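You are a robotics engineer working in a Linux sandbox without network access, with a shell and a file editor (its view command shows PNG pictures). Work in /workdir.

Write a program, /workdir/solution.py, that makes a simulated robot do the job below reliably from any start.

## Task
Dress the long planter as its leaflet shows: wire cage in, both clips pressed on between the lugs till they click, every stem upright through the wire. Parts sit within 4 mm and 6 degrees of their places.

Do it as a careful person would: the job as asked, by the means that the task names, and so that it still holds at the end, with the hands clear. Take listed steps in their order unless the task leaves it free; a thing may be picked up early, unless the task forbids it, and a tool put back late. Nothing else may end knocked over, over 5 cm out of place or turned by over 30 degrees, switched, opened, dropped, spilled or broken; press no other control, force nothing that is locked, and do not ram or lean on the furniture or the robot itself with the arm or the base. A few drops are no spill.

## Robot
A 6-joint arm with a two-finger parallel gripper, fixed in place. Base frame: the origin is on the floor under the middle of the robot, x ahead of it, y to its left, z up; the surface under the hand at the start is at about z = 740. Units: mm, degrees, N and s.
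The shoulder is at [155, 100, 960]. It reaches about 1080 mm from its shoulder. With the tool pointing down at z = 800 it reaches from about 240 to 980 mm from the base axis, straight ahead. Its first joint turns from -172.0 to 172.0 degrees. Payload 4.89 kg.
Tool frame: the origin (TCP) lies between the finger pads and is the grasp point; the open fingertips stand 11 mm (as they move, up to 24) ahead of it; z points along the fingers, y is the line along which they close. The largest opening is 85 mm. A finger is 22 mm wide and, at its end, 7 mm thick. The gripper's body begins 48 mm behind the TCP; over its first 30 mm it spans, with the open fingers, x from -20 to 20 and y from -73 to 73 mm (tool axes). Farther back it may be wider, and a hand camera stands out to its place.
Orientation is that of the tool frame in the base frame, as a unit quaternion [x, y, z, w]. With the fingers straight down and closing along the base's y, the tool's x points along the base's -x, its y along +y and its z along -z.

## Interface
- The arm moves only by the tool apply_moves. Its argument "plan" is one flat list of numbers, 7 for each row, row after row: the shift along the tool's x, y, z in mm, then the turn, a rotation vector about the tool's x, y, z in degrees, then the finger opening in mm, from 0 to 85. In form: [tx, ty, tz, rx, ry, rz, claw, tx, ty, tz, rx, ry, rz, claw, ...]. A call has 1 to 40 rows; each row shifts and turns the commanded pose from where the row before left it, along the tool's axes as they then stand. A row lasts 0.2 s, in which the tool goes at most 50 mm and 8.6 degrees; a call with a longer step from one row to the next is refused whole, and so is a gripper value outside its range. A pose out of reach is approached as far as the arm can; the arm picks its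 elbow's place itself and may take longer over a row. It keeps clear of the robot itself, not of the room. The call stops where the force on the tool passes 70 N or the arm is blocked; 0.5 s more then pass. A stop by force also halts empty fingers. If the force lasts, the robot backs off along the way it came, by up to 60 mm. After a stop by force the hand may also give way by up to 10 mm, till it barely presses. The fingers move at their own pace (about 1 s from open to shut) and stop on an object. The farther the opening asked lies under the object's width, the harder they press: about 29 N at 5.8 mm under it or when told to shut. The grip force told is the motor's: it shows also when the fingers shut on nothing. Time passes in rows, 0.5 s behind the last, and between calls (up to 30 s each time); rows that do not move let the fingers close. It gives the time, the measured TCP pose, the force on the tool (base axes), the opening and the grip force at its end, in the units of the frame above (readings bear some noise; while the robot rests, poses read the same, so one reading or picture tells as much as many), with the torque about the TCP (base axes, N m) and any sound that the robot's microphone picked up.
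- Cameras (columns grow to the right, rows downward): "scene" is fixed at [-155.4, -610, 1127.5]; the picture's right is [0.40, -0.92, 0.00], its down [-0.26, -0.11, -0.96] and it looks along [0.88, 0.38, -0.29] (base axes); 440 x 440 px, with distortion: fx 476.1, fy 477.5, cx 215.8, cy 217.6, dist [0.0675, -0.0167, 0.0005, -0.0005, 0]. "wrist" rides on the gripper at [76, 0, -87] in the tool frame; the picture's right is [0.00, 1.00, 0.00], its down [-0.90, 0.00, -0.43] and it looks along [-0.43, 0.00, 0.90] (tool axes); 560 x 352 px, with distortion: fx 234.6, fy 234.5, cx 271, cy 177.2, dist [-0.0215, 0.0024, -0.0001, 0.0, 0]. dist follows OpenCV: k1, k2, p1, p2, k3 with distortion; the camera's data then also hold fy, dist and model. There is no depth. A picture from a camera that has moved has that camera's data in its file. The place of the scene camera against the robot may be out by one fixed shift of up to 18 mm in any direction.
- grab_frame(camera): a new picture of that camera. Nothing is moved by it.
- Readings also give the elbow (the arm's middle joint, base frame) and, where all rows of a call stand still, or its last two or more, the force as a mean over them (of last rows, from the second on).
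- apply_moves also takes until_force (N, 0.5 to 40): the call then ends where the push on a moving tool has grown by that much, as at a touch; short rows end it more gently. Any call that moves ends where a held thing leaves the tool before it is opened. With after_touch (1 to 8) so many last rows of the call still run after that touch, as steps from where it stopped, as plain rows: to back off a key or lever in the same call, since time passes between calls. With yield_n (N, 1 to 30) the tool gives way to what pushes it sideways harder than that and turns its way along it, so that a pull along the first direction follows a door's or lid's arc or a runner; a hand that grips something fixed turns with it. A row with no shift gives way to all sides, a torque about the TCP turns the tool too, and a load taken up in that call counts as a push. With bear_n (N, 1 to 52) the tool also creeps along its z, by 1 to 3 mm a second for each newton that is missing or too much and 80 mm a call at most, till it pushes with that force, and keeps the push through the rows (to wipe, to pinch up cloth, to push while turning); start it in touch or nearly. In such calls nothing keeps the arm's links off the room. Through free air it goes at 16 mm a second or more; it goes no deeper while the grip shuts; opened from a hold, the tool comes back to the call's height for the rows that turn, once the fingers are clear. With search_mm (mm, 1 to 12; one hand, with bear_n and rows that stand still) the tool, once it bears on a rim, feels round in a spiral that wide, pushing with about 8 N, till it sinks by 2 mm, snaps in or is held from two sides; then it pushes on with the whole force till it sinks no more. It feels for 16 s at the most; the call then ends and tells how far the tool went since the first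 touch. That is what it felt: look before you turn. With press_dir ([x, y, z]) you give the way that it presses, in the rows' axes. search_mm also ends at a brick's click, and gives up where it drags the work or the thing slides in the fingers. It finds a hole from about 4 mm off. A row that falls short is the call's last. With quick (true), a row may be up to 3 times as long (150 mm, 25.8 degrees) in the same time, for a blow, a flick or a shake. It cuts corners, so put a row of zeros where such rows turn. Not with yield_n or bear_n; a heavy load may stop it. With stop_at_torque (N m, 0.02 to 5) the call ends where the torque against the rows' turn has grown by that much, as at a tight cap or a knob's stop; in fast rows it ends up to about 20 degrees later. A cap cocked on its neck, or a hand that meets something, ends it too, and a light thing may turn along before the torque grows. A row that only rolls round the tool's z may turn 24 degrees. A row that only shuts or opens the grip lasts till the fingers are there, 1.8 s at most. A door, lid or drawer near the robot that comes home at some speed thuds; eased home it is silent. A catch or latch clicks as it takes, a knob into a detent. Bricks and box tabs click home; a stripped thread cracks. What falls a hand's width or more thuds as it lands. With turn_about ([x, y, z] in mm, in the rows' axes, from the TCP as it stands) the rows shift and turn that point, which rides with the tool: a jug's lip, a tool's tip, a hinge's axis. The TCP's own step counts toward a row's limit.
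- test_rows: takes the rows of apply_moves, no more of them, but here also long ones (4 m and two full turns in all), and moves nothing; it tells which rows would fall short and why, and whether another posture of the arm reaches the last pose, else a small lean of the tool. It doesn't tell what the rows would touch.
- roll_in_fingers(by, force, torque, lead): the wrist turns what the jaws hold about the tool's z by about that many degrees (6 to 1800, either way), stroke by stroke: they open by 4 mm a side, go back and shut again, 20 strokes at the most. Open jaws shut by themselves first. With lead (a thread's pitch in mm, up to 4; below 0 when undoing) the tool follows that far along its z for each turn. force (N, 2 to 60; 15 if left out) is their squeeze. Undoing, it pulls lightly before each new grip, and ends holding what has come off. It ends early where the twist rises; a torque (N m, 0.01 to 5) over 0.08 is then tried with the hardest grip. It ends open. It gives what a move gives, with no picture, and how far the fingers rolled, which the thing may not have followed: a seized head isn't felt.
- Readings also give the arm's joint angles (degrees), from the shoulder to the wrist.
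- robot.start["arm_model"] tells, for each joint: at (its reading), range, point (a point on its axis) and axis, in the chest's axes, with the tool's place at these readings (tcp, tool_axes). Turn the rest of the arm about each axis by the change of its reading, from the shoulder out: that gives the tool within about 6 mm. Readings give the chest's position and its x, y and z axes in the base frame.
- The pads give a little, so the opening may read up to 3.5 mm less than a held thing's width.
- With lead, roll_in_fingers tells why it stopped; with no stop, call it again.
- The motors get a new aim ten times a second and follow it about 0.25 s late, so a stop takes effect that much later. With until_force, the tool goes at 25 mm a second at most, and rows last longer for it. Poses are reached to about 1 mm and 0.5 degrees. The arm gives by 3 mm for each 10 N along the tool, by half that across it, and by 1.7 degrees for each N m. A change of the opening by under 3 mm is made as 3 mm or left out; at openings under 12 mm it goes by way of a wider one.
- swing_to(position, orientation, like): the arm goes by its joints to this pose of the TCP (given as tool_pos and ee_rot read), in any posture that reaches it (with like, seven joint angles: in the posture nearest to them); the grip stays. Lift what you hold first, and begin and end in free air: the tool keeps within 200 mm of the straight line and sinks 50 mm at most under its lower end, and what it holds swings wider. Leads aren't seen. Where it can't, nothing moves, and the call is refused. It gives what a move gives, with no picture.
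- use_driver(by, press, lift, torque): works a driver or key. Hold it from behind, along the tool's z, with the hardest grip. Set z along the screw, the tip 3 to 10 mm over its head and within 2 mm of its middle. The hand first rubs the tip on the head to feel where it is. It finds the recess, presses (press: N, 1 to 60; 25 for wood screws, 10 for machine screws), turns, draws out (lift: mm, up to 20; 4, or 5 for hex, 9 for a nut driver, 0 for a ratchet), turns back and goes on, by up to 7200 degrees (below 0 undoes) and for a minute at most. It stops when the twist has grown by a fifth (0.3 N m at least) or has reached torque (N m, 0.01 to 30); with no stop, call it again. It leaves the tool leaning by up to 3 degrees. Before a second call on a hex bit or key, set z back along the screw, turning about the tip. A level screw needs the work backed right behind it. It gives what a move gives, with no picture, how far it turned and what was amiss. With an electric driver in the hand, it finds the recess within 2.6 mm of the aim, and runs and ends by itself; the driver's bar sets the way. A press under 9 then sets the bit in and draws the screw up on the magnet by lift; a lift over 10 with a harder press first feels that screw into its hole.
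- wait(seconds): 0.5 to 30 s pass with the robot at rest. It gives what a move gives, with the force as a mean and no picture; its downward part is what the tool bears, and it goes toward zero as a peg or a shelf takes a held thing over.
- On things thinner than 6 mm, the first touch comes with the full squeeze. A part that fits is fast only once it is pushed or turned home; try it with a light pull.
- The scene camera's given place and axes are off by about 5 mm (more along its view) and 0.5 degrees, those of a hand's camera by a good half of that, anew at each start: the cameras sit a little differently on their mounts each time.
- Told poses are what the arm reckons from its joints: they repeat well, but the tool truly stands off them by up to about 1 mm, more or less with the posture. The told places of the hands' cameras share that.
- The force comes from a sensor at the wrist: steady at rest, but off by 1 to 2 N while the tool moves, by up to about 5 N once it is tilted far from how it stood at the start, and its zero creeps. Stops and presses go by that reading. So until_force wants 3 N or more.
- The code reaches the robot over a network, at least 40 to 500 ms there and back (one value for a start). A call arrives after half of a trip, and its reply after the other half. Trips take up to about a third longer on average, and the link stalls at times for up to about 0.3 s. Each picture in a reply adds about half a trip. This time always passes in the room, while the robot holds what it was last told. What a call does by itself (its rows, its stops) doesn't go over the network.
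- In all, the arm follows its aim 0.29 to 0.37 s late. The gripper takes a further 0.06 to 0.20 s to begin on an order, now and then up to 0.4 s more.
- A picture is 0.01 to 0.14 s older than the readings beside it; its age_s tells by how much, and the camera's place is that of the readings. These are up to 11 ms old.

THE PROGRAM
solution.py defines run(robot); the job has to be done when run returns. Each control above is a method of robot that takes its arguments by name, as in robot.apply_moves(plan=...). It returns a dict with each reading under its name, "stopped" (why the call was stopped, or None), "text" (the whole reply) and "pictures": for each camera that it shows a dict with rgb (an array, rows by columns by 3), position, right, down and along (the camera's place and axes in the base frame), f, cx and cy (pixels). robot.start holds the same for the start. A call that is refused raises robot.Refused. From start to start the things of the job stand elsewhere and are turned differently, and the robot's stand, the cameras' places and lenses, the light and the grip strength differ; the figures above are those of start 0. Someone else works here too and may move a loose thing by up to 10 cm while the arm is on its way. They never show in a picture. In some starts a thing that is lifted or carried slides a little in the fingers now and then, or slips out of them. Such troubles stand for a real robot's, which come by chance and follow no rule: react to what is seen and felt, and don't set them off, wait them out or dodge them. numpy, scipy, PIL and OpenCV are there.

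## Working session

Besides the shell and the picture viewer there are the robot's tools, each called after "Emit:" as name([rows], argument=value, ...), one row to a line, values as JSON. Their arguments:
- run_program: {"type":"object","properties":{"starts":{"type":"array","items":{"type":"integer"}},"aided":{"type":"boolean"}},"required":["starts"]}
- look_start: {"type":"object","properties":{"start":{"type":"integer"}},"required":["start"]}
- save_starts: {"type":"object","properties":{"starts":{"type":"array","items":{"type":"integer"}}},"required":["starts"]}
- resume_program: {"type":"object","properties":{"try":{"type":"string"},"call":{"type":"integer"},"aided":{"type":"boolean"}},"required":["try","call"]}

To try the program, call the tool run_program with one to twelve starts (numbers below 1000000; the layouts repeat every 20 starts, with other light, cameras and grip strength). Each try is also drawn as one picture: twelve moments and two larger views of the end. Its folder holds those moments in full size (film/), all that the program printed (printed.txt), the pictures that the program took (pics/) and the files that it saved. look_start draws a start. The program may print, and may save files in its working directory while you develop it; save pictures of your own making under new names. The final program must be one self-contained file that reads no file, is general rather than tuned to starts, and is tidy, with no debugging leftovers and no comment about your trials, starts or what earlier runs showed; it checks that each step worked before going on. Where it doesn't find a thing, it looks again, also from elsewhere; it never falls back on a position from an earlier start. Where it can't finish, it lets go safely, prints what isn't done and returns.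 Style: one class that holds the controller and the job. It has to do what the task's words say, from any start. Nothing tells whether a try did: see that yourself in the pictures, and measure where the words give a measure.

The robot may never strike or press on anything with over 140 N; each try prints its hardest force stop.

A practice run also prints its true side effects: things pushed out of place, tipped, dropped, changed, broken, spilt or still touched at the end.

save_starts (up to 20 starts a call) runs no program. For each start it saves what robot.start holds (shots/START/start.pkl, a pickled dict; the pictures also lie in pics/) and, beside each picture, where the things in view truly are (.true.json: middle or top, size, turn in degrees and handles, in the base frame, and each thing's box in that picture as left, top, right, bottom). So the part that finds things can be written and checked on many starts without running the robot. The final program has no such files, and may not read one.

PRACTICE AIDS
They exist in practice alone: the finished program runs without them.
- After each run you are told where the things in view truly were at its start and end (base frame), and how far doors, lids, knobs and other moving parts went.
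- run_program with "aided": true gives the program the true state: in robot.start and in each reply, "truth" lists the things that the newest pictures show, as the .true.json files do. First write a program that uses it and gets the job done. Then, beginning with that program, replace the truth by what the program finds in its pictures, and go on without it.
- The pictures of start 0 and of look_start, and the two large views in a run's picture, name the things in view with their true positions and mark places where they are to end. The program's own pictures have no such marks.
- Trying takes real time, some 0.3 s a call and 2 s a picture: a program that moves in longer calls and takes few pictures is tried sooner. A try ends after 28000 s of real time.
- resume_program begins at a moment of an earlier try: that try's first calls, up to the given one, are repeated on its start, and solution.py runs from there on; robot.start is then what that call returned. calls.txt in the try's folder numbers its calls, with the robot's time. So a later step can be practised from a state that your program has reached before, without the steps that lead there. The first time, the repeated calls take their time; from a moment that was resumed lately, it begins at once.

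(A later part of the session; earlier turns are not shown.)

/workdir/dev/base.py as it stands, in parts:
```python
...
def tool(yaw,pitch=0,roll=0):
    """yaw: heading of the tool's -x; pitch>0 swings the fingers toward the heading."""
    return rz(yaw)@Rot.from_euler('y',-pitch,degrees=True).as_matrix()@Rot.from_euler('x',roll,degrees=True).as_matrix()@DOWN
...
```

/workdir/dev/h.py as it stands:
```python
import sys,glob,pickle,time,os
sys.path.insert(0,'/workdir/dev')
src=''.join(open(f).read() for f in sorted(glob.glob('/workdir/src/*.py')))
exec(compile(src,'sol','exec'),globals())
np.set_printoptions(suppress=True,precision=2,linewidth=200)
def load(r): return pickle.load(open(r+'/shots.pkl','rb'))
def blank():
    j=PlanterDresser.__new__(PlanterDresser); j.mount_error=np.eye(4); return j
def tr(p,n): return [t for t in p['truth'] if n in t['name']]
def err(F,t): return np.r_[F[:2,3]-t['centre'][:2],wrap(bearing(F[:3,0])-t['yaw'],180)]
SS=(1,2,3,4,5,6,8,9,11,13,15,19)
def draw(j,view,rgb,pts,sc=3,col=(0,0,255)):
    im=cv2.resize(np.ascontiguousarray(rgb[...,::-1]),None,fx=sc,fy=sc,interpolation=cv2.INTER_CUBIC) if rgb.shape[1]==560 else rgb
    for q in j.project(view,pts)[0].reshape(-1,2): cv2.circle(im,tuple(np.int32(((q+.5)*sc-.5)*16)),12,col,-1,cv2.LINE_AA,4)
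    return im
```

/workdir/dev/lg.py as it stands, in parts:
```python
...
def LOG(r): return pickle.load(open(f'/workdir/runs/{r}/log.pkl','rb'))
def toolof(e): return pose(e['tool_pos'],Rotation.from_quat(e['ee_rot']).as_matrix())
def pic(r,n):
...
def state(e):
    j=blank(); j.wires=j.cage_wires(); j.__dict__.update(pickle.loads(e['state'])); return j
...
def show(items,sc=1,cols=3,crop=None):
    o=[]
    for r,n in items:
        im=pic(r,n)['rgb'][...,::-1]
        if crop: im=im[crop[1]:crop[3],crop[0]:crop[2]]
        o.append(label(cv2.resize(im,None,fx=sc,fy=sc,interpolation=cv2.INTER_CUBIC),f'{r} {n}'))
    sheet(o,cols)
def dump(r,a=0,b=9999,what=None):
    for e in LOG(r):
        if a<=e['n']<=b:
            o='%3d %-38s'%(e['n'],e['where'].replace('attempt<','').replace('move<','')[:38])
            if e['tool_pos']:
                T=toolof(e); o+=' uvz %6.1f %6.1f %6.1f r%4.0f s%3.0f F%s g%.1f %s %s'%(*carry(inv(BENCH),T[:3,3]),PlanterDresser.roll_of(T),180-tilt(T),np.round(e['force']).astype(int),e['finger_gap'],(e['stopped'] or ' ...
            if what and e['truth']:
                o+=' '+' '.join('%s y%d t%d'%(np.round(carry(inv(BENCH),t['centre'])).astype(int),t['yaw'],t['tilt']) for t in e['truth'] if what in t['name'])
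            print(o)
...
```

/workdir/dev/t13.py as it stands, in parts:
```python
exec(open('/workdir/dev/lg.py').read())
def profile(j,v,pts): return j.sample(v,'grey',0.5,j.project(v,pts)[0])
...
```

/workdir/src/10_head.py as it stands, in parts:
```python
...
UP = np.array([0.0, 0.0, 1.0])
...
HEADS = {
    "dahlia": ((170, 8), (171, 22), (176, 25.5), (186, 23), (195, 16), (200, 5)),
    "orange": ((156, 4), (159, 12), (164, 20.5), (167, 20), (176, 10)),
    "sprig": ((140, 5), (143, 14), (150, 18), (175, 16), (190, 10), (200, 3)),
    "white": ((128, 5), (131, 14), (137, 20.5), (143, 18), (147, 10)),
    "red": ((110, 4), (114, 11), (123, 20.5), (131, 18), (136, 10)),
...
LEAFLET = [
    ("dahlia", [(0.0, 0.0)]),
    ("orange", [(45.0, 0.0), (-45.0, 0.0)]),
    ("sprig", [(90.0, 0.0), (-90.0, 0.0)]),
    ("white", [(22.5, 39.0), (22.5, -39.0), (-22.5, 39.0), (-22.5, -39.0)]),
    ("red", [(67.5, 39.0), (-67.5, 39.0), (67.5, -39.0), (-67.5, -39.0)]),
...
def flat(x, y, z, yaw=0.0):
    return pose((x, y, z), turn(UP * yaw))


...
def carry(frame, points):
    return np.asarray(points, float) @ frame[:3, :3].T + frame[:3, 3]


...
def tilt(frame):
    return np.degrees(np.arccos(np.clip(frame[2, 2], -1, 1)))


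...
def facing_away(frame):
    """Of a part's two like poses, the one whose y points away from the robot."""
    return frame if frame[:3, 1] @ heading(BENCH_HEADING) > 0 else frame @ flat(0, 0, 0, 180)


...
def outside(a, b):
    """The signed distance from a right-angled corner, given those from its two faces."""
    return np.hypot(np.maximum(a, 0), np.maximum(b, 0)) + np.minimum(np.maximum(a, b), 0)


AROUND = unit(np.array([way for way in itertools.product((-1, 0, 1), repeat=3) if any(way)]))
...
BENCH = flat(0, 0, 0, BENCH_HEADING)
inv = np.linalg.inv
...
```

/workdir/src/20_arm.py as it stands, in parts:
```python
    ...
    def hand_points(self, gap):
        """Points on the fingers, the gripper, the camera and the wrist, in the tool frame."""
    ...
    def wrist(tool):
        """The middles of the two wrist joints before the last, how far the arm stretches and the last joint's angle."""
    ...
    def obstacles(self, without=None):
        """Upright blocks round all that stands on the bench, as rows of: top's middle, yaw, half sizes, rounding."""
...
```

Emit:
run_program(starts=[0,3,7], aided=true)

```text
start 0: the program ran to its end; ended at 117 s after 50 calls; force stops 1, the hardest at 70 N; side effects: fp clip0 is still touched; picture: runs/015_start0/film.png
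truly, at the start (base frame, mm): long planter middle [653.0, -328.0, 783.0], turned -149.0 degrees; wire cage middle [509.0, -208.0, 790.0], turned -135.0 degrees; tall pink dahlia middle [722.0, -39.0, 845.0], turned -136.0 degrees; tall orange ranunculus middle [767.0, -86.0, 833.0], turned -136.0 degrees; tall orange ranunculus middle [429.0, -480.0, 833.0], turned -137.0 degrees; tall green sprig middle [814.0, -135.0, 845.0], turned -136.0 degrees; tall green sprig middle [476.0, -530.0, 845.0], turned -137.0 degrees; short white ranunculus middle [785.0, -189.0, 819.0], turned -136.0 degrees; short white ranunculus middle [533.0, -502.0, 819.0], turned -137.0 degrees; short white ranunculus middle [744.0, -148.0, 819.0], turned -136.0 degrees; short white ranunculus middle [493.0, -459.0, 819.0], turned -137.0 degrees; short red rose middle [704.0, -105.0, 813.0], turned -136.0 degrees; short red rose middle [453.0, -417.0, 813.0], turned -137.0 degrees; short red rose middle [663.0, -64.0, 813.0], turned -136.0 degrees; short red rose middle [414.0, -375.0, 813.0], turned -137.0 degrees; rim clip middle [626.0, -17.0, 756.0], turned -42.0 degrees
truly, at the end (base frame, mm): long planter middle [653.0, -328.0, 783.0], turned -149.0 degrees; wire cage middle [642.0, -334.0, 831.0], turned -149.0 degrees; tall pink dahlia middle [722.0, -39.0, 845.0], turned -136.0 degrees; tall orange ranunculus middle [767.0, -86.0, 833.0], turned -136.0 degrees; tall orange ranunculus middle [429.0, -480.0, 833.0], turned -137.0 degrees; tall green sprig middle [814.0, -135.0, 845.0], turned -136.0 degrees; tall green sprig middle [476.0, -530.0, 845.0], turned -137.0 degrees; short white ranunculus middle [785.0, -189.0, 819.0], turned -136.0 degrees; short white ranunculus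 middle [533.0, -502.0, 819.0], turned -137.0 degrees; short white ranunculus middle [744.0, -148.0, 819.0], turned -136.0 degrees; short white ranunculus middle [493.0, -459.0, 819.0], turned -137.0 degrees; short red rose middle [704.0, -105.0, 813.0], turned -136.0 degrees; short red rose middle [453.0, -417.0, 813.0], turned -137.0 degrees; short red rose middle [663.0, -64.0, 813.0], turned -136.0 degrees; short red rose middle [414.0, -375.0, 813.0], turned -137.0 degrees; rim clip middle [566.0, -380.0, 894.0], turned -149.0 degrees
hover cage 0.42
gap 47.6
cage z 40.4
cage [-2.9  2.5  6. ] 0.06 0.61
stems ['s', 'd', 'w', 'o', 'r', 'w', 'r', 'o', 'w', 's', 'w', 'r', 'r']
hover clip 0.68
gap 27.9
job.run()
         ~~~~~~~^^
  File "solution.py", line 935, in run
    self.set_clip(side)
    ~~~~~~~~~~~~~^^^^^^
  File "solution.py", line 859, in set_clip
    self.travel(shifted(self.planter @ place, UP * 30) @ inv(hold))
    ~~~~~~~~~~~^^^^^^^^^^^^^^^^^^^^^^^^^^^^^^^^^^^^^^^^^^^^^^^^^^^^
  File "solution.py", line 284, in travel
    self.move(*across, goal, pace=pace)
    ~~~~~~~~~^^^^^^^^^^^^^^^^^^^^^^^^^^
  File "solution.py", line 230, in move
    raise RuntimeError(f"the arm was stopped: {stopped}")
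RuntimeError: the arm was stopped: stopped in row 27: the force on the tool passed its limit at 70 N (the readings are from after the stop); the commanded pose is now the measured one

start 3: the program ran to its end; ended at 1036 s after 378 calls; force stops 0; side effects: none; picture: runs/015_start3/film.png
truly, at the start (base frame, mm): long planter middle [642.0, -338.0, 783.0], turned -123.0 degrees; wire cage middle [515.0, -207.0, 790.0], turned -136.0 degrees; tall pink dahlia middle [722.0, -47.0, 845.0], turned -130.0 degrees; tall orange ranunculus middle [771.0, -88.0, 833.0], turned -130.0 degrees; tall orange ranunculus middle [422.0, -490.0, 833.0], turned -131.0 degrees; tall green sprig middle [823.0, -132.0, 845.0], turned -130.0 degrees; tall green sprig middle [474.0, -534.0, 845.0], turned -131.0 degrees; short white ranunculus middle [799.0, -190.0, 819.0], turned -130.0 degrees; short white ranunculus middle [528.0, -500.0, 819.0], turned -131.0 degrees; short white ranunculus middle [755.0, -152.0, 819.0], turned -130.0 degrees; short white ranunculus middle [484.0, -462.0, 819.0], turned -131.0 degrees; short red rose middle [710.0, -115.0, 813.0], turned -130.0 degrees; short red rose middle [440.0, -424.0, 813.0], turned -131.0 degrees; short red rose middle [666.0, -77.0, 813.0], turned -130.0 degrees; short red rose middle [396.0, -386.0, 813.0], turned -131.0 degrees; rim clip middle [634.0, -25.0, 756.0], turned -48.0 degrees
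truly, at the end (base frame, mm): long planter middle [642.0, -336.0, 783.0], turned -122.0 degrees; wire cage middle [640.0, -336.0, 796.0], turned -122.0 degrees; tall pink dahlia middle [636.0, -331.0, 845.0], turned -128.0 degrees; tall orange ranunculus middle [621.0, -371.0, 833.0], turned 165.0 degrees; tall orange ranunculus middle [664.0, -305.0, 833.0], turned -81.0 degrees; tall green sprig middle [536.0, -309.0, 793.0], turned 168.0 degrees; tall green sprig middle [687.0, -254.0, 845.0], turned 116.0 degrees; short white ranunculus middle [600.0, -337.0, 819.0], turned 15.0 degrees; short white ranunculus middle [623.0, -299.0, 818.0], turned -130.0 degrees; short white ranunculus middle [689.0, -341.0, 819.0], turned -150.0 degrees; short white ranunculus middle [666.0, -379.0, 819.0], turned -129.0 degrees; short red rose middle [638.0, -419.0, 813.0], turned 68.0 degrees; short red rose middle [639.0, -256.0, 813.0], turned -116.0 degrees; short red rose middle [713.0, -302.0, 813.0], turned 135.0 degrees; short red rose middle [568.0, -370.0, 813.0], turned -115.0 degrees; rim clip middle [586.0, -425.0, 831.0], turned -122.0 degrees
hover cage 0.4
gap 47.5
cage z 5.6
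cage [ 0.4 -0.6  6. ] 0.32 0.4
stems ['s', 'r', 'd', 'w', 'w', 'o', 'r', 's', 'o', 'r', 'r', 'w', 'w']
hover clip 0.68
gap 28.1
clip 0.41 [-0.1  0.6  1. ] True [-0.3  0.6 -0.7]
hover clip 0.71
gap 28.1
clip 0.28 [ 0.1 -0.1 12.3] False [-0.3 -1.8  0.4]
dahlia 0 room 36 gap 48.1 room 154 False True [ 0.5 -0.3 -0.7] True 0.22 [2.1 0.8] 4.3
orange 0 room 20 gap 37.3 room 13 False True [ 0.4 -0.1 -0.7] True 0.23 [ 0.1 -0.9] 2.7
orange 1 room 16 gap 38.9 room 10 False True [ 0.5 -0.1 -0.5] True 0.20 [-0.8 -1.4] 2.3
sprig 0 room 37 gap 20.3 room 15 True True [-4.5 -0.  70.3] False 0.22 [ 0.6 -1.4] 2.7
sprig 0 room 20 gap 19.6 room 15 False True [-0.   0.  -0.8] True 0.23 [4.9 0.3] 6.5
white 0 room 29 gap 34.4 room 11 False True [-0.1 -0.3 -1. ] True 0.18 [1.2 0.1] 3.7
white 45 room 20 gap 5.2 room 6 False True [ 0.4 -0.4 -0.8] True 0.15 [ 0.1 -0. ] 2.4
white 45 room 20 gap 5.2 room 10 False True [-0.1 -0.7 -0.8] True 0.14 [-1.8  0.9] 2.8
white 45 room 14 gap 5.2 room 4 False True [-0.1  0.1 -1. ] False 0.15 [ 0.1 -1.7] 2.7
red 55 room 20 gap 5.2 room 4 False True [-0.1  0.2 -1.1] True 0.19 [0.5 2.5] 1.8
red 55 room 84 gap 5.2 room 5 False True [-0.2  0.4 -0.3] False 0.16 [-0.2  1. ] 2.7
red 55 room 31 gap 5.2 room 6 False True [-0.1 -0.1 -0.7] False 0.15 [-0.1 -0.6] 2.7
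red 55 room 53 gap 5.2 room 5 False True [-0.3  0.3 -0.8] False 0.14 [-0.4 -1.3] 2.7

start 7: the program ran to its end; ended at 631 s after 243 calls; force stops 0; side effects: none; picture: runs/015_start7/film.png
truly, at the start (base frame, mm): long planter middle [650.0, -312.0, 783.0], turned -135.0 degrees; wire cage middle [522.0, -207.0, 790.0], turned -134.0 degrees; tall pink dahlia middle [744.0, -56.0, 845.0], turned -139.0 degrees; tall orange ranunculus middle [786.0, -104.0, 833.0], turned -139.0 degrees; tall orange ranunculus middle [476.0, -496.0, 833.0], turned -141.0 degrees; tall green sprig middle [830.0, -156.0, 845.0], turned -139.0 degrees; tall green sprig middle [518.0, -549.0, 845.0], turned -141.0 degrees; short white ranunculus middle [797.0, -209.0, 819.0], turned -139.0 degrees; short white ranunculus middle [577.0, -526.0, 819.0], turned -141.0 degrees; short white ranunculus middle [760.0, -165.0, 819.0], turned -139.0 degrees; short white ranunculus middle [541.0, -480.0, 819.0], turned -141.0 degrees; short red rose middle [722.0, -121.0, 813.0], turned -139.0 degrees; short red rose middle [505.0, -435.0, 813.0], turned -141.0 degrees; short red rose middle [684.0, -77.0, 813.0], turned -139.0 degrees; short red rose middle [468.0, -390.0, 813.0], turned -141.0 degrees; rim clip middle [640.0, 0.0, 756.0], turned -52.0 degrees
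truly, at the end (base frame, mm): long planter middle [650.0, -312.0, 783.0], turned -135.0 degrees; wire cage middle [650.0, -311.0, 796.0], turned -136.0 degrees; tall pink dahlia middle [645.0, -304.0, 844.0], turned -140.0 degrees; tall orange ranunculus middle [681.0, -286.0, 833.0], turned -39.0 degrees; tall orange ranunculus middle [624.0, -340.0, 833.0], turned 137.0 degrees; tall green sprig middle [690.0, -223.0, 828.0], turned 49.0 degrees; tall green sprig middle [565.0, -366.0, 845.0], turned 159.0 degrees; short white ranunculus middle [805.0, -204.0, 819.0], turned -139.0 degrees; short white ranunculus middle [581.0, -522.0, 819.0], turned -140.0 degrees; short white ranunculus middle [638.0, -272.0, 818.0], turned -83.0 degrees; short white ranunculus middle [696.0, -327.0, 819.0], turned -140.0 degrees; short red rose middle [725.0, -118.0, 813.0], turned -137.0 degrees; short red rose middle [506.0, -433.0, 813.0], turned -140.0 degrees; short red rose middle [685.0, -77.0, 813.0], turned -138.0 degrees; short red rose middle [469.0, -389.0, 813.0], turned -140.0 degrees; rim clip middle [576.0, -386.0, 831.0], turned -136.0 degrees
hover cage 0.39
gap 47.6
cage z 5.8
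cage [-0.8 -0.5  6. ] 0.26 0.39
stems ['s', 'r', 'd', 'o', 'w', 'w', 'r', 'o', 'r', 'r', 'w', 'w', 's']
hover clip 0.71
gap 28.1
clip 0.36 [-0.2 -0.8  1. ] True [ 0.1 -0.4 -0.4]
hover clip 0.7
gap 28.1
clip 0.29 [ 0.  -0.6 12.4] True [ 0.8 -2.6 -0.5]
dahlia 0 room 39 gap 48.4 room 167 False True [ 0.2 -0.4 -0.5] True 0.18 [1.5 2.1] 5.5
orange 0 room 20 gap 37.1 room 11 False True [ 0.1  1.1 -0.6] True 0.15 [-0.9 -0.4] 2.9
orange 0 room 21 gap 36.5 room 13 False True [ 0.1  0.2 -0.6] True 0.21 [-0.1 -1.5] 2.3
sprig 0 room 38 gap 20.3 room 15 True True [-3.8  0.2 72. ] False 0.20 [-0.5 -1.1] 2.7
sprig 0 room 34 gap 14.8 room 15 True True [-4.9 -1.  71.9] False 0.20 [ 0.6 -1.4] 2.7
white 0 room 27 gap 33.9 room 14 False True [-1.5 -0.5 -0.6] True 0.15 [-0.3  1.1] 3.1
white 55 room 20 gap 5.2 room 2 False True [0.3 0.5 3.7] True 0.17 [-0.4 -6.4] 7.8
Traceback (most recent call last):
  File "solution.py", line 965, in run
    try: job.run()
         ~~~~~~~^^
  File "solution.py", line 938, in run
    self.plant(kind, cell)
    ~~~~~~~~~~^^^^^^^^^^^^
  File "solution.py", line 918, in plant
    self.take_stem(stem, grasp, self.drawn_out(stem))
    ~~~~~~~~~~~~~~^^^^^^^^^^^^^^^^^^^^^^^^^^^^^^^^^^^
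  File "solution.py", line 893, in take_stem
    raise RuntimeError("something is in the way of the stem")
RuntimeError: something is in the way of the stem
```

```bash
cd /workdir; python3 dev/lg.py d 015_start0 18 29 cage | cut -c1-200; python3 - <<'EOF'
exec(open('/workdir/dev/lg.py').read())
# in-hand truth drift for stems
for r in ('015_start3','015_start7'):
    L=LOG(r); tool=None
    for e in L:
        if e['tool_pos']: tool=toolof(e)
        j=pickle.loads(e['state'])
        if len(j['load'])==1 and e['truth']:
            h=j['held']; S=tool@h
            c=[(np.linalg.norm(carry(S,UP*HEADS[k][-1][0]/2)-t['centre']),k,t) for t in e['truth'] for k in HEADS if k in t['name']]
            d,k,t=min(c,key=lambda x:x[0]); dv=(t['centre']-carry(S,UP*HEADS[k][-1][0]/2))@tool[:3,:3]
            if k=='sprig' or d>2.5: print(r,e['n'],e['where'].replace('attempt<','')[:24],k,np.round(dv,1),'tilt',t['tilt'],'%.1f'%tilt(S),e['finger_gap'])
EOF
```

```text
 18 snap<look<find<set_cage                [507 213 790] y-135 t0
 19 travel<pick_up<set_cage                uvz  506.4  211.7  922.0 r  -0 s  0 F[0 0 0] g66.3   [507 213 790] y-135 t0
 20 snap<pick_up<set_cage                  [507 213 790] y-135 t0
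 21 feel<pick_up<set_cage                  uvz  506.4  211.8  841.9 r  -0 s  0 F[0 0 0] g66.3   [507 213 790] y-135 t0
 22 grip<pick_up<set_cage                  uvz  506.5  211.8  842.2 r  -0 s  0 F[0 0 1] g47.6   [507 211 790] y-135 t0
 23 travel<set_cage                        uvz  693.8  230.2  939.7 r -14 s  0 F[ 0  0 -1] g47.3   [692 224 884] y-149 t8
 24 snap<set_cage                          [692 224 884] y-149 t8
 25 feel<set_cage                          uvz  692.7  230.5  882.0 r -14 s  1 F[0 1 0] g45.2 stopped in row 17: the force on the tool changed by as much   [689 216 831] y-149 t18
 26 feel<set_cage                          uvz  692.5  230.5  882.2 r -15 s  1 F[1 0 1] g45.2 stopped in row 3: the force on the tool changed by as much a  [689 216 831] y-150 t18
 27 grip<let_go<set_cage                   uvz  692.5  230.4  882.1 r -15 s  0 F[0 0 0] g60.9   [689 216 831] y-150 t18
 28 let_go<set_cage                        uvz  692.4  230.4  961.9 r -15 s  0 F[1 0 0] g60.9   [689 216 831] y-150 t18
 29 snap<set_cage                          [689 216 831] y-150 t18
015_start3 93 grip<set_stem<plant dahlia [2.  2.8 0.1] tilt 4 2.8 57.2
015_start3 116 grip<set_stem<plant orange [ 2.3 -1.2  0.2] tilt 3 3.0 46.8
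015_start3 154 move<take_stem<plant sprig [ 1.5  8.6 -1.5] tilt 8 3.1 19.6
015_start3 155 move<travel<plant sprig [ 2.2  8.6 -1.1] tilt 6 0.4 19.6
015_start3 156 snap<plant sprig [ 2.2  8.6 -1.1] tilt 6 0.4 None
015_start3 157 move<travel<set_stem<pla sprig [ 1.7  8.6 -1. ] tilt 7 1.9 19.6
015_start3 158 snap<set_stem<plant sprig [ 2.6  8.1 -1. ] tilt 7 1.9 None
015_start3 159 feel<set_stem<plant sprig [ 1.6  8.4 -1.5] tilt 7 1.9 19.6
015_start3 160 feel<set_stem<plant sprig [ 1.7  8.5 -1.5] tilt 7 1.9 19.6
015_start3 161 move<set_stem<plant sprig [ 2.5  8.5 -1.3] tilt 9 2.9 19.6
015_start3 162 grip<set_stem<plant sprig [2.3 5.8 1.4] tilt 11 3.0 30.1
015_start3 177 move<take_stem<plant sprig [ 4.8 -0.8  0.3] tilt 2 2.9 18.4
015_start3 178 move<travel<plant sprig [ 6.1 -0.9  0.4] tilt 4 0.1 18.4
015_start3 179 snap<plant sprig [ 5.4 -0.1  0.4] tilt 4 0.1 None
015_start3 180 move<travel<set_stem<pla sprig [ 6.1 -0.9 -0. ] tilt 6 2.1 18.4
015_start3 181 snap<set_stem<plant sprig [ 5.2 -0.4  0. ] tilt 6 2.1 None
015_start3 182 feel<set_stem<plant sprig [ 3.8 -0.4 -0.4] tilt 6 2.8 18.4
015_start3 183 feel<set_stem<plant sprig [3.7 0.5 0.1] tilt 6 2.7 18.4
015_start3 184 move<set_stem<plant sprig [3.7 0.4 0.1] tilt 6 2.7 18.4
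015_start3 185 grip<set_stem<plant sprig [3.7 0.4 0.1] tilt 6 2.7 30.4
015_start3 277 grip<set_stem<plant white [-4.8  6.4  6.2] tilt 7 2.5 14.0
015_start7 154 move<take_stem<plant sprig [-0.8  3.1 -0.1] tilt 5 3.7 20.0
015_start7 155 move<travel<plant sprig [-0.9  2.9 -0.2] tilt 3 0.7 20.0
015_start7 156 snap<plant sprig [-0.9  2.9 -0.2] tilt 3 0.7 None
015_start7 157 move<travel<set_stem<pla sprig [-1.3  3.4 -0.2] tilt 3 1.8 20.0
015_start7 158 snap<set_stem<plant sprig [-1.3  3.4 -0.2] tilt 3 1.8 None
015_start7 159 feel<set_stem<plant sprig [-1.5  3.2 -0. ] tilt 3 2.2 20.0
015_start7 160 feel<set_stem<plant sprig [-1.5  3.2 -0. ] tilt 3 2.2 20.0
015_start7 161 move<set_stem<plant sprig [-1.6  3.4  0.3] tilt 1 2.8 20.0
015_start7 162 grip<set_stem<plant orange [51.6 -6.5 73.8] tilt 7 2.8 29.9
015_start7 177 move<take_stem<plant sprig [-11.6   3.4   0.2] tilt 2 3.0 14.5
015_start7 178 move<travel<plant sprig [-10.8   5.2   0.5] tilt 5 0.5 13.9
015_start7 179 snap<plant sprig [-10.8   5.2   1.5] tilt 5 0.5 None
015_start7 180 move<travel<set_stem<pla sprig [-10.5   4.9   0.2] tilt 4 2.0 13.9
015_start7 181 snap<set_stem<plant sprig [-10.5   4.9   0.2] tilt 4 2.0 None
015_start7 182 feel<set_stem<plant sprig [-10.1   4.9   0.4] tilt 4 2.1 13.9
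015_start7 183 feel<set_stem<plant sprig [-10.1   5.    0.4] tilt 4 2.1 13.9
015_start7 184 move<set_stem<plant sprig [-10.5   5.6   1. ] tilt 6 2.7 13.9
015_start7 185 grip<set_stem<plant sprig [ 8.7 17.1 72.5] tilt 7 2.8 30.4
015_start7 231 grip<set_stem<plant white [ 1.1 -0.9  8.6] tilt 7 2.6 13.9
```

View /workdir/runs/015_start3/film.png

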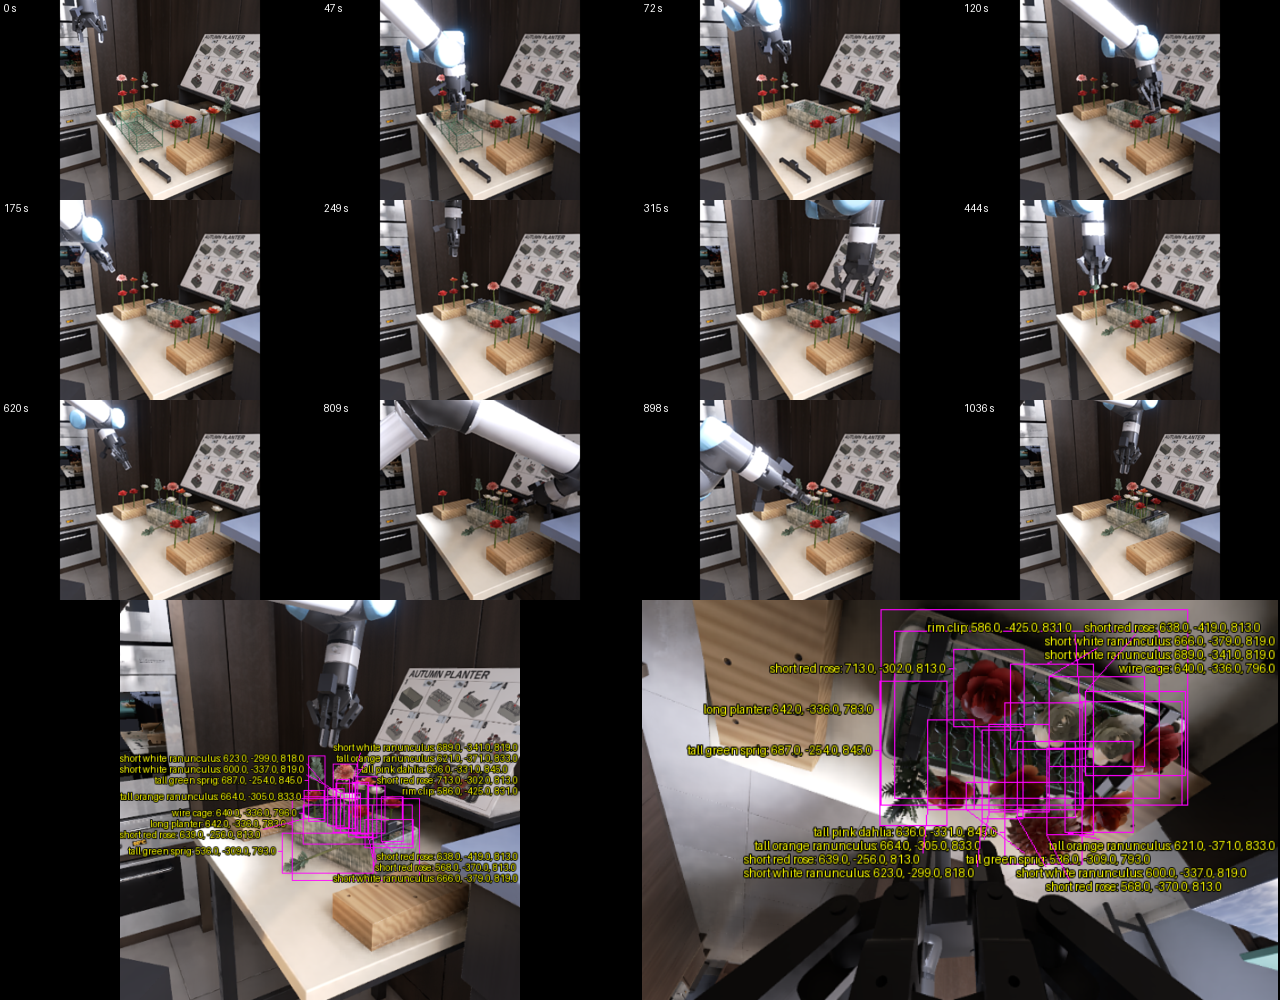

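```bash
cd /workdir; python3 dev/lg.py d 015_start7 205 243 | cut -c1-170; python3 - <<'EOF'
exec(open('/workdir/dev/lg.py').read())
for r in ('015_start3','015_start7'):
  for e in LOG(r):
    if e['where'] in('attempt<move<set_clip','attempt<move<let_go<set_clip','grip<pick_up<set_clip'):
        j=state(e); t=tr(e,'planter')[0]; T=facing_away(flat(*t['centre'][:2],740,t['yaw'])); c=tr(e,'clip')
        print(r,e['n'],e['where'][-20:],'truthP in P',(inv(j.planter)@T)[:2,3],'tool in P',(inv(j.planter)@toolof(e))[:3,3],'clip in P',[carry(inv(j.planter),x['centre']) for x in c],'in tool',[carry(inv(toolof(e)),x['centre']) for x in c])
EOF
```

```text
205 feel<set_stem<plant                    uvz  726.0  261.6  899.0 r  -1 s  3 F[0 0 0] g33.9  
206 feel<set_stem<plant                    uvz  726.1  262.3  894.2 r  -1 s  3 F[ 0 -1  1] g33.9 stopped in row 13: the force on the tool changed by as much  
207 set_stem<plant                         uvz  725.9  262.2  894.2 r  -1 s  3 F[0 0 0] g33.9  
208 grip<set_stem<plant                    uvz  725.9  262.2  894.2 r  -1 s  3 F[0 0 0] g44.7  
209 set_stem<plant                         uvz  727.3  263.1 1025.7 r  -1 s  2 F[0 0 0] g44.7  
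210 travel<measure_stem<plant              uvz  620.8  262.8  987.7 r  -0 s 32 F[ 0 -2  1] g44.7  
211 snap<measure_stem<plant               
212 travel<measure_stem<plant              uvz  722.9  364.6  988.5 r -90 s 32 F[1 0 2] g44.7  
213 snap<measure_stem<plant               
214 travel<measure_stem<plant              uvz  591.7  482.0  988.1 r -45 s 32 F[ 1 -1  1] g44.7  
215 snap<measure_stem<plant               
216 travel<measure_stem<plant              uvz  591.4  357.9  989.2 r  45 s 32 F[ 0 -1  0] g44.7  
217 snap<measure_stem<plant               
218 travel<take_stem<plant                 uvz  650.3  473.8  977.9 r -83 s 53 F[1 1 2] g20.0  
219 feel<take_stem<plant                   uvz  651.0  474.2  888.7 r -83 s 53 F[1 0 3] g20.0  
220 snap<take_stem<plant                  
221 feel<take_stem<plant                   uvz  653.4  442.0  864.4 r -83 s 53 F[1 1 2] g20.0  
222 grip<take_stem<plant                   uvz  653.6  442.2  864.7 r -83 s 53 F[2 0 3] g5.2  
223 take_stem<plant                        uvz  656.1  439.1  954.1 r -83 s 53 F[1 0 2] g5.2  
224 travel<plant                           uvz  514.2  136.5  874.3 r -90 s  0 F[1 0 0] g5.2  
225 snap<plant                            
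226 travel<set_stem<plant                  uvz  608.8  275.6  951.2 r -39 s 62 F[ 1 -1  4] g5.2  
227 snap<set_stem<plant                   
228 feel<set_stem<plant                    uvz  617.9  274.9  868.3 r -39 s 57 F[ 0 -2  5] g5.2  
229 feel<set_stem<plant                    uvz  617.4  274.6  867.5 r -38 s 57 F[ 0 -2  4] g5.2 stopped in row 5: the force on the tool changed by as much a 
230 set_stem<plant                         uvz  618.1  275.1  868.1 r -39 s 57 F[-1 -2  4] g5.2  
231 grip<set_stem<plant                    uvz  618.0  275.3  868.1 r -39 s 57 F[ 0 -1  3] g13.9  
232 set_stem<plant                         uvz  591.5  296.6  975.0 r -39 s 58 F[ 1 -1  2] g13.9  
233 travel<measure_stem<plant              uvz  708.2  337.9  990.1 r-135 s 32 F[0 1 1] g13.9  
234 snap<measure_stem<plant               
235 travel<measure_stem<plant              uvz  723.9  220.4  989.8 r 130 s 32 F[-1  0 -2] g13.9  
236 travel<measure_stem<plant              uvz  725.4  211.6  989.6 r 150 s 32 F[-1  0 -2] g13.9  
237 snap<measure_stem<plant               
238 travel<measure_stem<plant              uvz  648.2  352.1  990.8 r  45 s 32 F[-1 -2 -1] g13.9  
239 snap<measure_stem<plant               
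240 travel<measure_stem<plant              uvz  647.4  478.1  989.6 r -45 s 32 F[ 0 -1  1] g13.9  
241 snap<measure_stem<plant               
242 travel<take_stem<plant                 uvz  677.3  441.0  980.3 r -37 s 42 F[ 1 -1  2] g20.0  
243 feel<take_stem<plant                   uvz  676.3  441.0  897.5 r -37 s 43 F[1 0 2] g20.0 stopped in row 6: the force on the tool changed by as much a 
015_start3 49 rip<pick_up<set_clip truthP in P [ 0.22 -0.04] tool in P [-259.43 -182.02   41.9 ] clip in P [array([-258.14, -175.14,   16.  ])] in tool [array([ 2.2 ,  0.55, 26.73])]
015_start3 52 ttempt<move<set_clip truthP in P [0.15 0.62] tool in P [ 98.37   0.17 131.8 ] clip in P [array([104.99,  -0.36, 106.  ])] in tool [array([ 2.39, -0.39, 26.53])]
015_start3 55 ttempt<move<set_clip truthP in P [0.15 0.62] tool in P [ 98.33  -0.32 115.3 ] clip in P [array([104.99,  -0.36,  91.  ])] in tool [array([ 2.24, -0.19, 25.09])]
015_start3 57 move<let_go<set_clip truthP in P [0.15 0.62] tool in P [ 99.85  -0.66 188.1 ] clip in P [array([104.99,  -0.36,  91.  ])] in tool [array([28.56,  0.34, 92.95])]
015_start3 66 rip<pick_up<set_clip truthP in P [0.15 0.62] tool in P [ 170.93 -275.09   42.8 ] clip in P [array([104.99,  -0.36,  91.  ])] in tool [array([-275.08,   64.83,   47.65])]
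015_start3 69 ttempt<move<set_clip truthP in P [ 1.46 -0.32] tool in P [-98.71  -0.26 133.4 ] clip in P [array([106.31,  -1.2 ,  91.  ])] in tool [array([207.03,   1.85, -31.07])]
015_start3 72 ttempt<move<set_clip truthP in P [ 0.62 -0.86] tool in P [-97.82  -1.47 114.6 ] clip in P [array([105.77,  -0.36,  91.  ])] in tool [array([199.74,  -0.6 , -45.95])]
015_start3 74 move<let_go<set_clip truthP in P [-0.22 -1.39] tool in P [-98.34  -1.21 199.8 ] clip in P [array([104.93,  -0.9 ,  91.  ])] in tool [array([228.14,  -0.24,  33.3 ])]
015_start7 49 rip<pick_up<set_clip truthP in P [0.7  0.26] tool in P [-211.26 -237.67   42.7 ] clip in P [array([-210.42, -229.67,   16.  ])] in tool [array([ 1.62,  0.03, 27.84])]
015_start7 52 ttempt<move<set_clip truthP in P [0.44 0.16] tool in P [ 98.8    0.83 133.9 ] clip in P [array([107.21,   1.36, 108.  ])] in tool [array([ 1.14,  0.44, 27.21])]
015_start7 55 ttempt<move<set_clip truthP in P [0.44 0.16] tool in P [ 97.81   0.11 116.7 ] clip in P [array([105.09,   0.64,  91.  ])] in tool [array([ 2.18,  0.46, 26.62])]
015_start7 57 move<let_go<set_clip truthP in P [0.44 0.16] tool in P [ 98.02   1.03 190.8 ] clip in P [array([105.09,   0.64,  91.  ])] in tool [array([27.48, -0.18, 96.2 ])]
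015_start7 66 rip<pick_up<set_clip truthP in P [0.44 0.16] tool in P [ 226.95 -186.25   42.9 ] clip in P [array([105.09,   0.64,  91.  ])] in tool [array([-166.04,  156.29,    9.8 ])]
015_start7 69 ttempt<move<set_clip truthP in P [1.67 0.68] tool in P [-98.44  -1.18 132.4 ] clip in P [array([106.32,   1.58,  91.  ])] in tool [array([206.74,  -3.69, -29.89])]
015_start7 72 ttempt<move<set_clip truthP in P [1.67 0.68] tool in P [-95.84   0.33 116.7 ] clip in P [array([106.32,   1.58,  91.  ])] in tool [array([198.74,  -2.12, -45.05])]
015_start7 74 move<let_go<set_clip truthP in P [1.67 0.68] tool in P [-98.59  -0.19 190.1 ] clip in P [array([106.32,   1.58,  91.  ])] in tool [array([226.38,  -2.36,  23.63])]
```

```bash
cd /workdir; cat > dev/why.py <<'EOF'
exec(open('/workdir/dev/lg.py').read())
def why(j,tool,gap,top=4,without=None):
    B=j.obstacles(without); P=j.hand_points(round(gap)); out=[]
    W=np.vstack([carry(tool,P)]+[q+60*AROUND for q in j.wrist(tool)[0]]); L=carry(inv(tool),W)
    for i,(x,y,z,yaw,a,b,r) in enumerate(B):
        n=W-(x,y,z); al=np.abs(n[:,0]*np.cos(yaw)+n[:,1]*np.sin(yaw))-a; ac=np.abs(n[:,1]*np.cos(yaw)-n[:,0]*np.sin(yaw))-b
        d=outside(outside(al,ac)-r,n[:,2]); k=d.argmin(); out.append((d[k],np.round(carry(inv(j.planter),(x,y,z))),(a,b,r),np.round(L[k])))
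    for o in sorted(out,key=lambda o:o[0])[:top]: print('   %.1f block %s %s hand %s'%(o[0],o[1],np.round(o[2],1),o[3]))
if __name__=='__main__' and sys.argv[0].endswith('why.py'):
    r=sys.argv[1]
    for n in map(int,sys.argv[2].split(',')):
        e=LOG(r)[n-1]; j=state(e); j.stands=getattr(j,'stands',[]); print(n,e['where']); why(j,toolof(e),e['finger_gap'],5)
EOF
python3 dev/why.py 015_start7 229,243; python3 - <<'EOF'
exec(open('/workdir/dev/lg.py').read())
L=LOG('015_start7')
for n in (213,217,221,223,237,241,242,243):
    e=L[n-1]; print(n,[(t['name'].split()[1][0],*np.round(carry(inv(BENCH),t['centre'])).astype(int).tolist(),t['tilt']) for t in e['truth'] if ('white' in t['name'] or 'red' in t['name']) and carry(inv(BENCH),t['centre'])[1]>380])
j=state(L[242]); print([(w.kind,np.round(carry(inv(BENCH),carry(w.pose,UP*70))),round(tilt(w.pose),1)) for w in j.waiting])
show([('015_start7',n) for n in (220,225,227,239,241,156)],1.1,3)
EOF
```

```text
229 attempt<feel<set_stem<plant
   5.5 block [ -1. -16. 181.] [ 0.   0.  25.5] hand [-11.   2.  24.]
   7.1 block [ -1. -17. 191.] [ 0.  0. 23.] hand [-11.   2.  24.]
   13.1 block [-46. -10. 170.] [ 0.   0.  20.5] hand [-11.  10.  24.]
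   13.4 block [ -1. -18. 200.] [ 0.  0. 16.] hand [-11.   2.  24.]
   13.5 block [-46. -10. 173.] [ 0.  0. 20.] hand [-11.  10.  24.]
243 attempt<feel<take_stem<plant
   6.6 block [-173.   32.  148.] [ 0.  0. 18.] hand [-11. -10.  23.]
   7.4 block [-173.   32.  142.] [ 0.   0.  20.5] hand [-11. -10.  23.]
   14.8 block [-173.   32.  152.] [ 0.  0. 10.] hand [-11. -10.  23.]
   34.3 block [-180.  -85.  136.] [ 0.  0. 18.] hand [ 14. -42. -26.]
   34.6 block [-180.  -85.  141.] [ 0.  0. 10.] hand [ 14. -42. -26.]
213 [('w', 713, 425, 819, 2), ('w', 655, 424, 819, 3), ('r', 596, 429, 813, 2), ('r', 539, 430, 813, 3)]
217 [('w', 713, 425, 819, 2), ('w', 655, 424, 819, 3), ('r', 596, 429, 813, 2), ('r', 539, 430, 813, 3)]
221 [('w', 713, 425, 819, 2), ('w', 655, 424, 819, 3), ('r', 596, 429, 813, 2), ('r', 539, 430, 813, 3)]
223 [('w', 713, 425, 819, 2), ('w', 658, 421, 908, 2), ('r', 596, 429, 813, 2), ('r', 539, 430, 813, 3)]
237 [('w', 713, 425, 819, 2), ('r', 596, 429, 813, 2), ('r', 539, 430, 813, 3)]
241 [('w', 713, 425, 819, 2), ('r', 596, 429, 813, 2), ('r', 539, 430, 813, 3)]
242 [('w', 713, 425, 819, 2), ('r', 596, 429, 813, 2), ('r', 539, 430, 813, 3)]
243 [('w', 713, 425, 819, 2), ('r', 596, 429, 813, 2), ('r', 539, 430, 813, 3)]
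[('red', array([595., 425., 815.]), np.float64(3.6)), ('white', array([711., 416., 815.]), np.float64(2.8)), ('red', array([537., 429., 815.]), np.float64(5.7)), ('red', array([606.,  57., 815.]), np.float64(2.1)), ('red', array([664.,  50., 815.]), np.float64(1.9)), ('white', array([779.,  38., 815.]), np.float64(2.2))]
```

View /workdir/v/a.png

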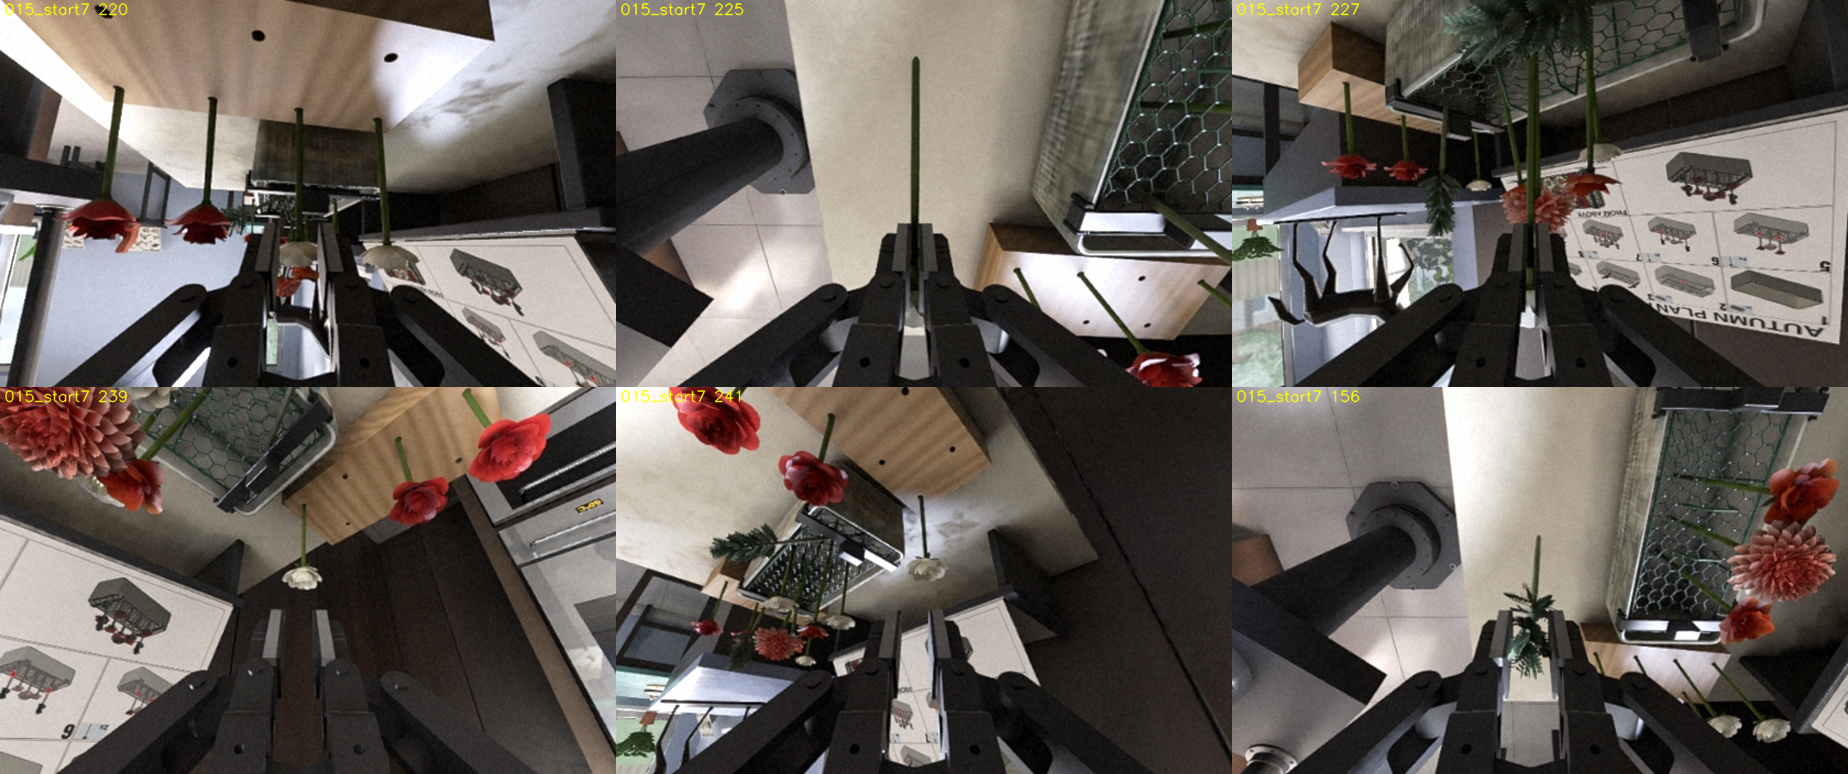

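```bash
cd /workdir; cat > dev/hist.py <<'EOF'
exec(open('/workdir/dev/lg.py').read())
def changes(r,thr=1.9,names=None):
    """prints every change of a thing not in the hand"""
    last={}; tool=None
    for e in LOG(r):
        if e['tool_pos']: tool=toolof(e); tm=e['time_s']
        if not e['truth']: continue
        o=''
        for i,t in enumerate(e['truth']):
            c=np.array(t['centre']); k=(i,t['name'])
            if k in last:
                d=c-last[k][0]
                if (np.linalg.norm(d)>thr or abs(t['tilt']-last[k][1])>1.5):
                    near=np.linalg.norm(c-tool[:3,3])<125 and e['opts'].get('x',0)==0 and pickle.loads(e['state'])['opening']==0
                    if not near and (names is None or any(n in t['name'] for n in names)): o+=' %s%d%s t%d>%d'%(t['name'].split()[1][0],i,np.round(d@BENCH[:3,:3]).astype(int),last[k][1],t['tilt'])
                    last[k]=(c,t['tilt'])
            else: last[k]=(c,t['tilt'])
        if o: print(e['n'],'%.0fs'%tm,e['where'].replace('attempt<','')[:30],o[:200])
def final(r):
    e=[e for e in LOG(r) if e['truth'] and len(e['truth'])>14][-1]; p=tr(e,'planter')[0]; P=facing_away(flat(*p['centre'][:2],740,p['yaw']))
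    cells=[(k,c) for k,cs in LEAFLET for c in cs]; o=[]
    for t in e['truth']:
        for k in HEADS:
            if k in t['name']:
                q=carry(inv(P),t['centre']); c=min([c for kk,c in cells if kk==k],key=lambda c:np.linalg.norm(q[:2]-c)); d=q[:2]-c
                foot=np.linalg.norm(d)-HEADS[k][-1][0]/2*np.sin(np.radians(t['tilt']))
                o.append('%s(%.0f,%.0f)t%d f%.0f'%(k[0],*d,t['tilt'],foot))
    c=tr(e,'cage')[0]; print(r,'cage',carry(inv(P),c['centre']),' '.join(o))
if __name__=='__main__' and sys.argv[0].endswith('hist.py'):
    for r in sys.argv[2:]:
        if 'c' in sys.argv[1]: print('==',r); changes(r)
        if 'f' in sys.argv[1]: final(r)
EOF
python3 dev/hist.py cf 015_start3 015_start7
```

```text
== 015_start3
73 168s grip<let_go<set_clip  p0[-1  1  0] t0>0
93 225s grip<set_stem<plant  p2[-1  1  0] t3>4
154 382s move<take_stem<plant  w7[1 5 0] t3>3 w9[0 3 0] t3>3 r11[1 2 0] t3>3
162 401s grip<set_stem<plant  g5[-2 -1 -3] t9>11
163 405s move<set_stem<plant  o3[1 6 0] t3>4 g5[-112   30 -123] t11>117
254 670s grip<set_stem<plant  w9[2 1 0] t3>5
277 732s grip<set_stem<plant  p2[1 3 0] t7>6 o3[6 2 0] t4>4 o4[10 -4  0] t3>5 g6[4 1 0] t7>6 w7[8 4 0] t3>4 w8[10  3 -1] t2>7
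324 871s grip<set_stem<plant  r13[ 1 -1  0] t3>3
371 1014s grip<set_stem<plant  r11[ 0 -3  0] t3>4
015_start3 cage [ 1.06 -1.7  56.  ] d(-1,-8)t7 f-4 o(-4,1)t4 f-2 o(7,2)t6 f-2 s(-57,-104)t117 f30 s(-3,-5)t6 f-4 w(1,4)t5 f-2 w(1,3)t7 f-5 w(2,4)t5 f-2 w(1,4)t4 f-1 r(5,2)t4 f1 r(1,-6)t2 f4 r(1,3)t3 f-0 r(1,-6)t3 f2
== 015_start7
93 220s grip<set_stem<plant  p2[-3  0  0] t3>6
136 337s feel<set_stem<plant  c1[-2  1  0] t0>0
139 343s grip<set_stem<plant  p2[1 1 0] t7>7
154 380s move<take_stem<plant  w7[2 9 0] t3>2 w9[1 4 0] t3>3 r11[0 4 0] t3>2
162 402s grip<set_stem<plant  o3[ 8 -6  0] t3>7 g5[-23  -4 -90] t1>64
177 440s move<take_stem<plant  w8[0 6 0] t3>3 w10[1 4 0] t3>3 r12[-1  2  0] t3>3
185 463s grip<set_stem<plant  o4[9 5 0] t2>6 g6[ -8 -19 -72] t6>7
231 592s grip<set_stem<plant  w9[ 4 -4 -6] t3>7
232 596s move<set_stem<plant  g5[0 1 0] t66>64 w9[4 0 0] t7>8 w10[ 1 -1  0] t3>3
015_start7 cage [-0.71 -0.71 56.  ] d(-2,-9)t8 f-4 o(5,4)t8 f-6 o(-7,1)t6 f-2 s(-1,-35)t64 f-55 s(8,-22)t7 f11 w(-163,-6)t2 f161 w(175,61)t3 f181 w(3,2)t8 f-7 w(1,4)t3 f0 r(-123,-45)t2 f128 r(120,23)t3 f118 r(-123,-102)t3 f157 r(115,-35)t3 f116
```

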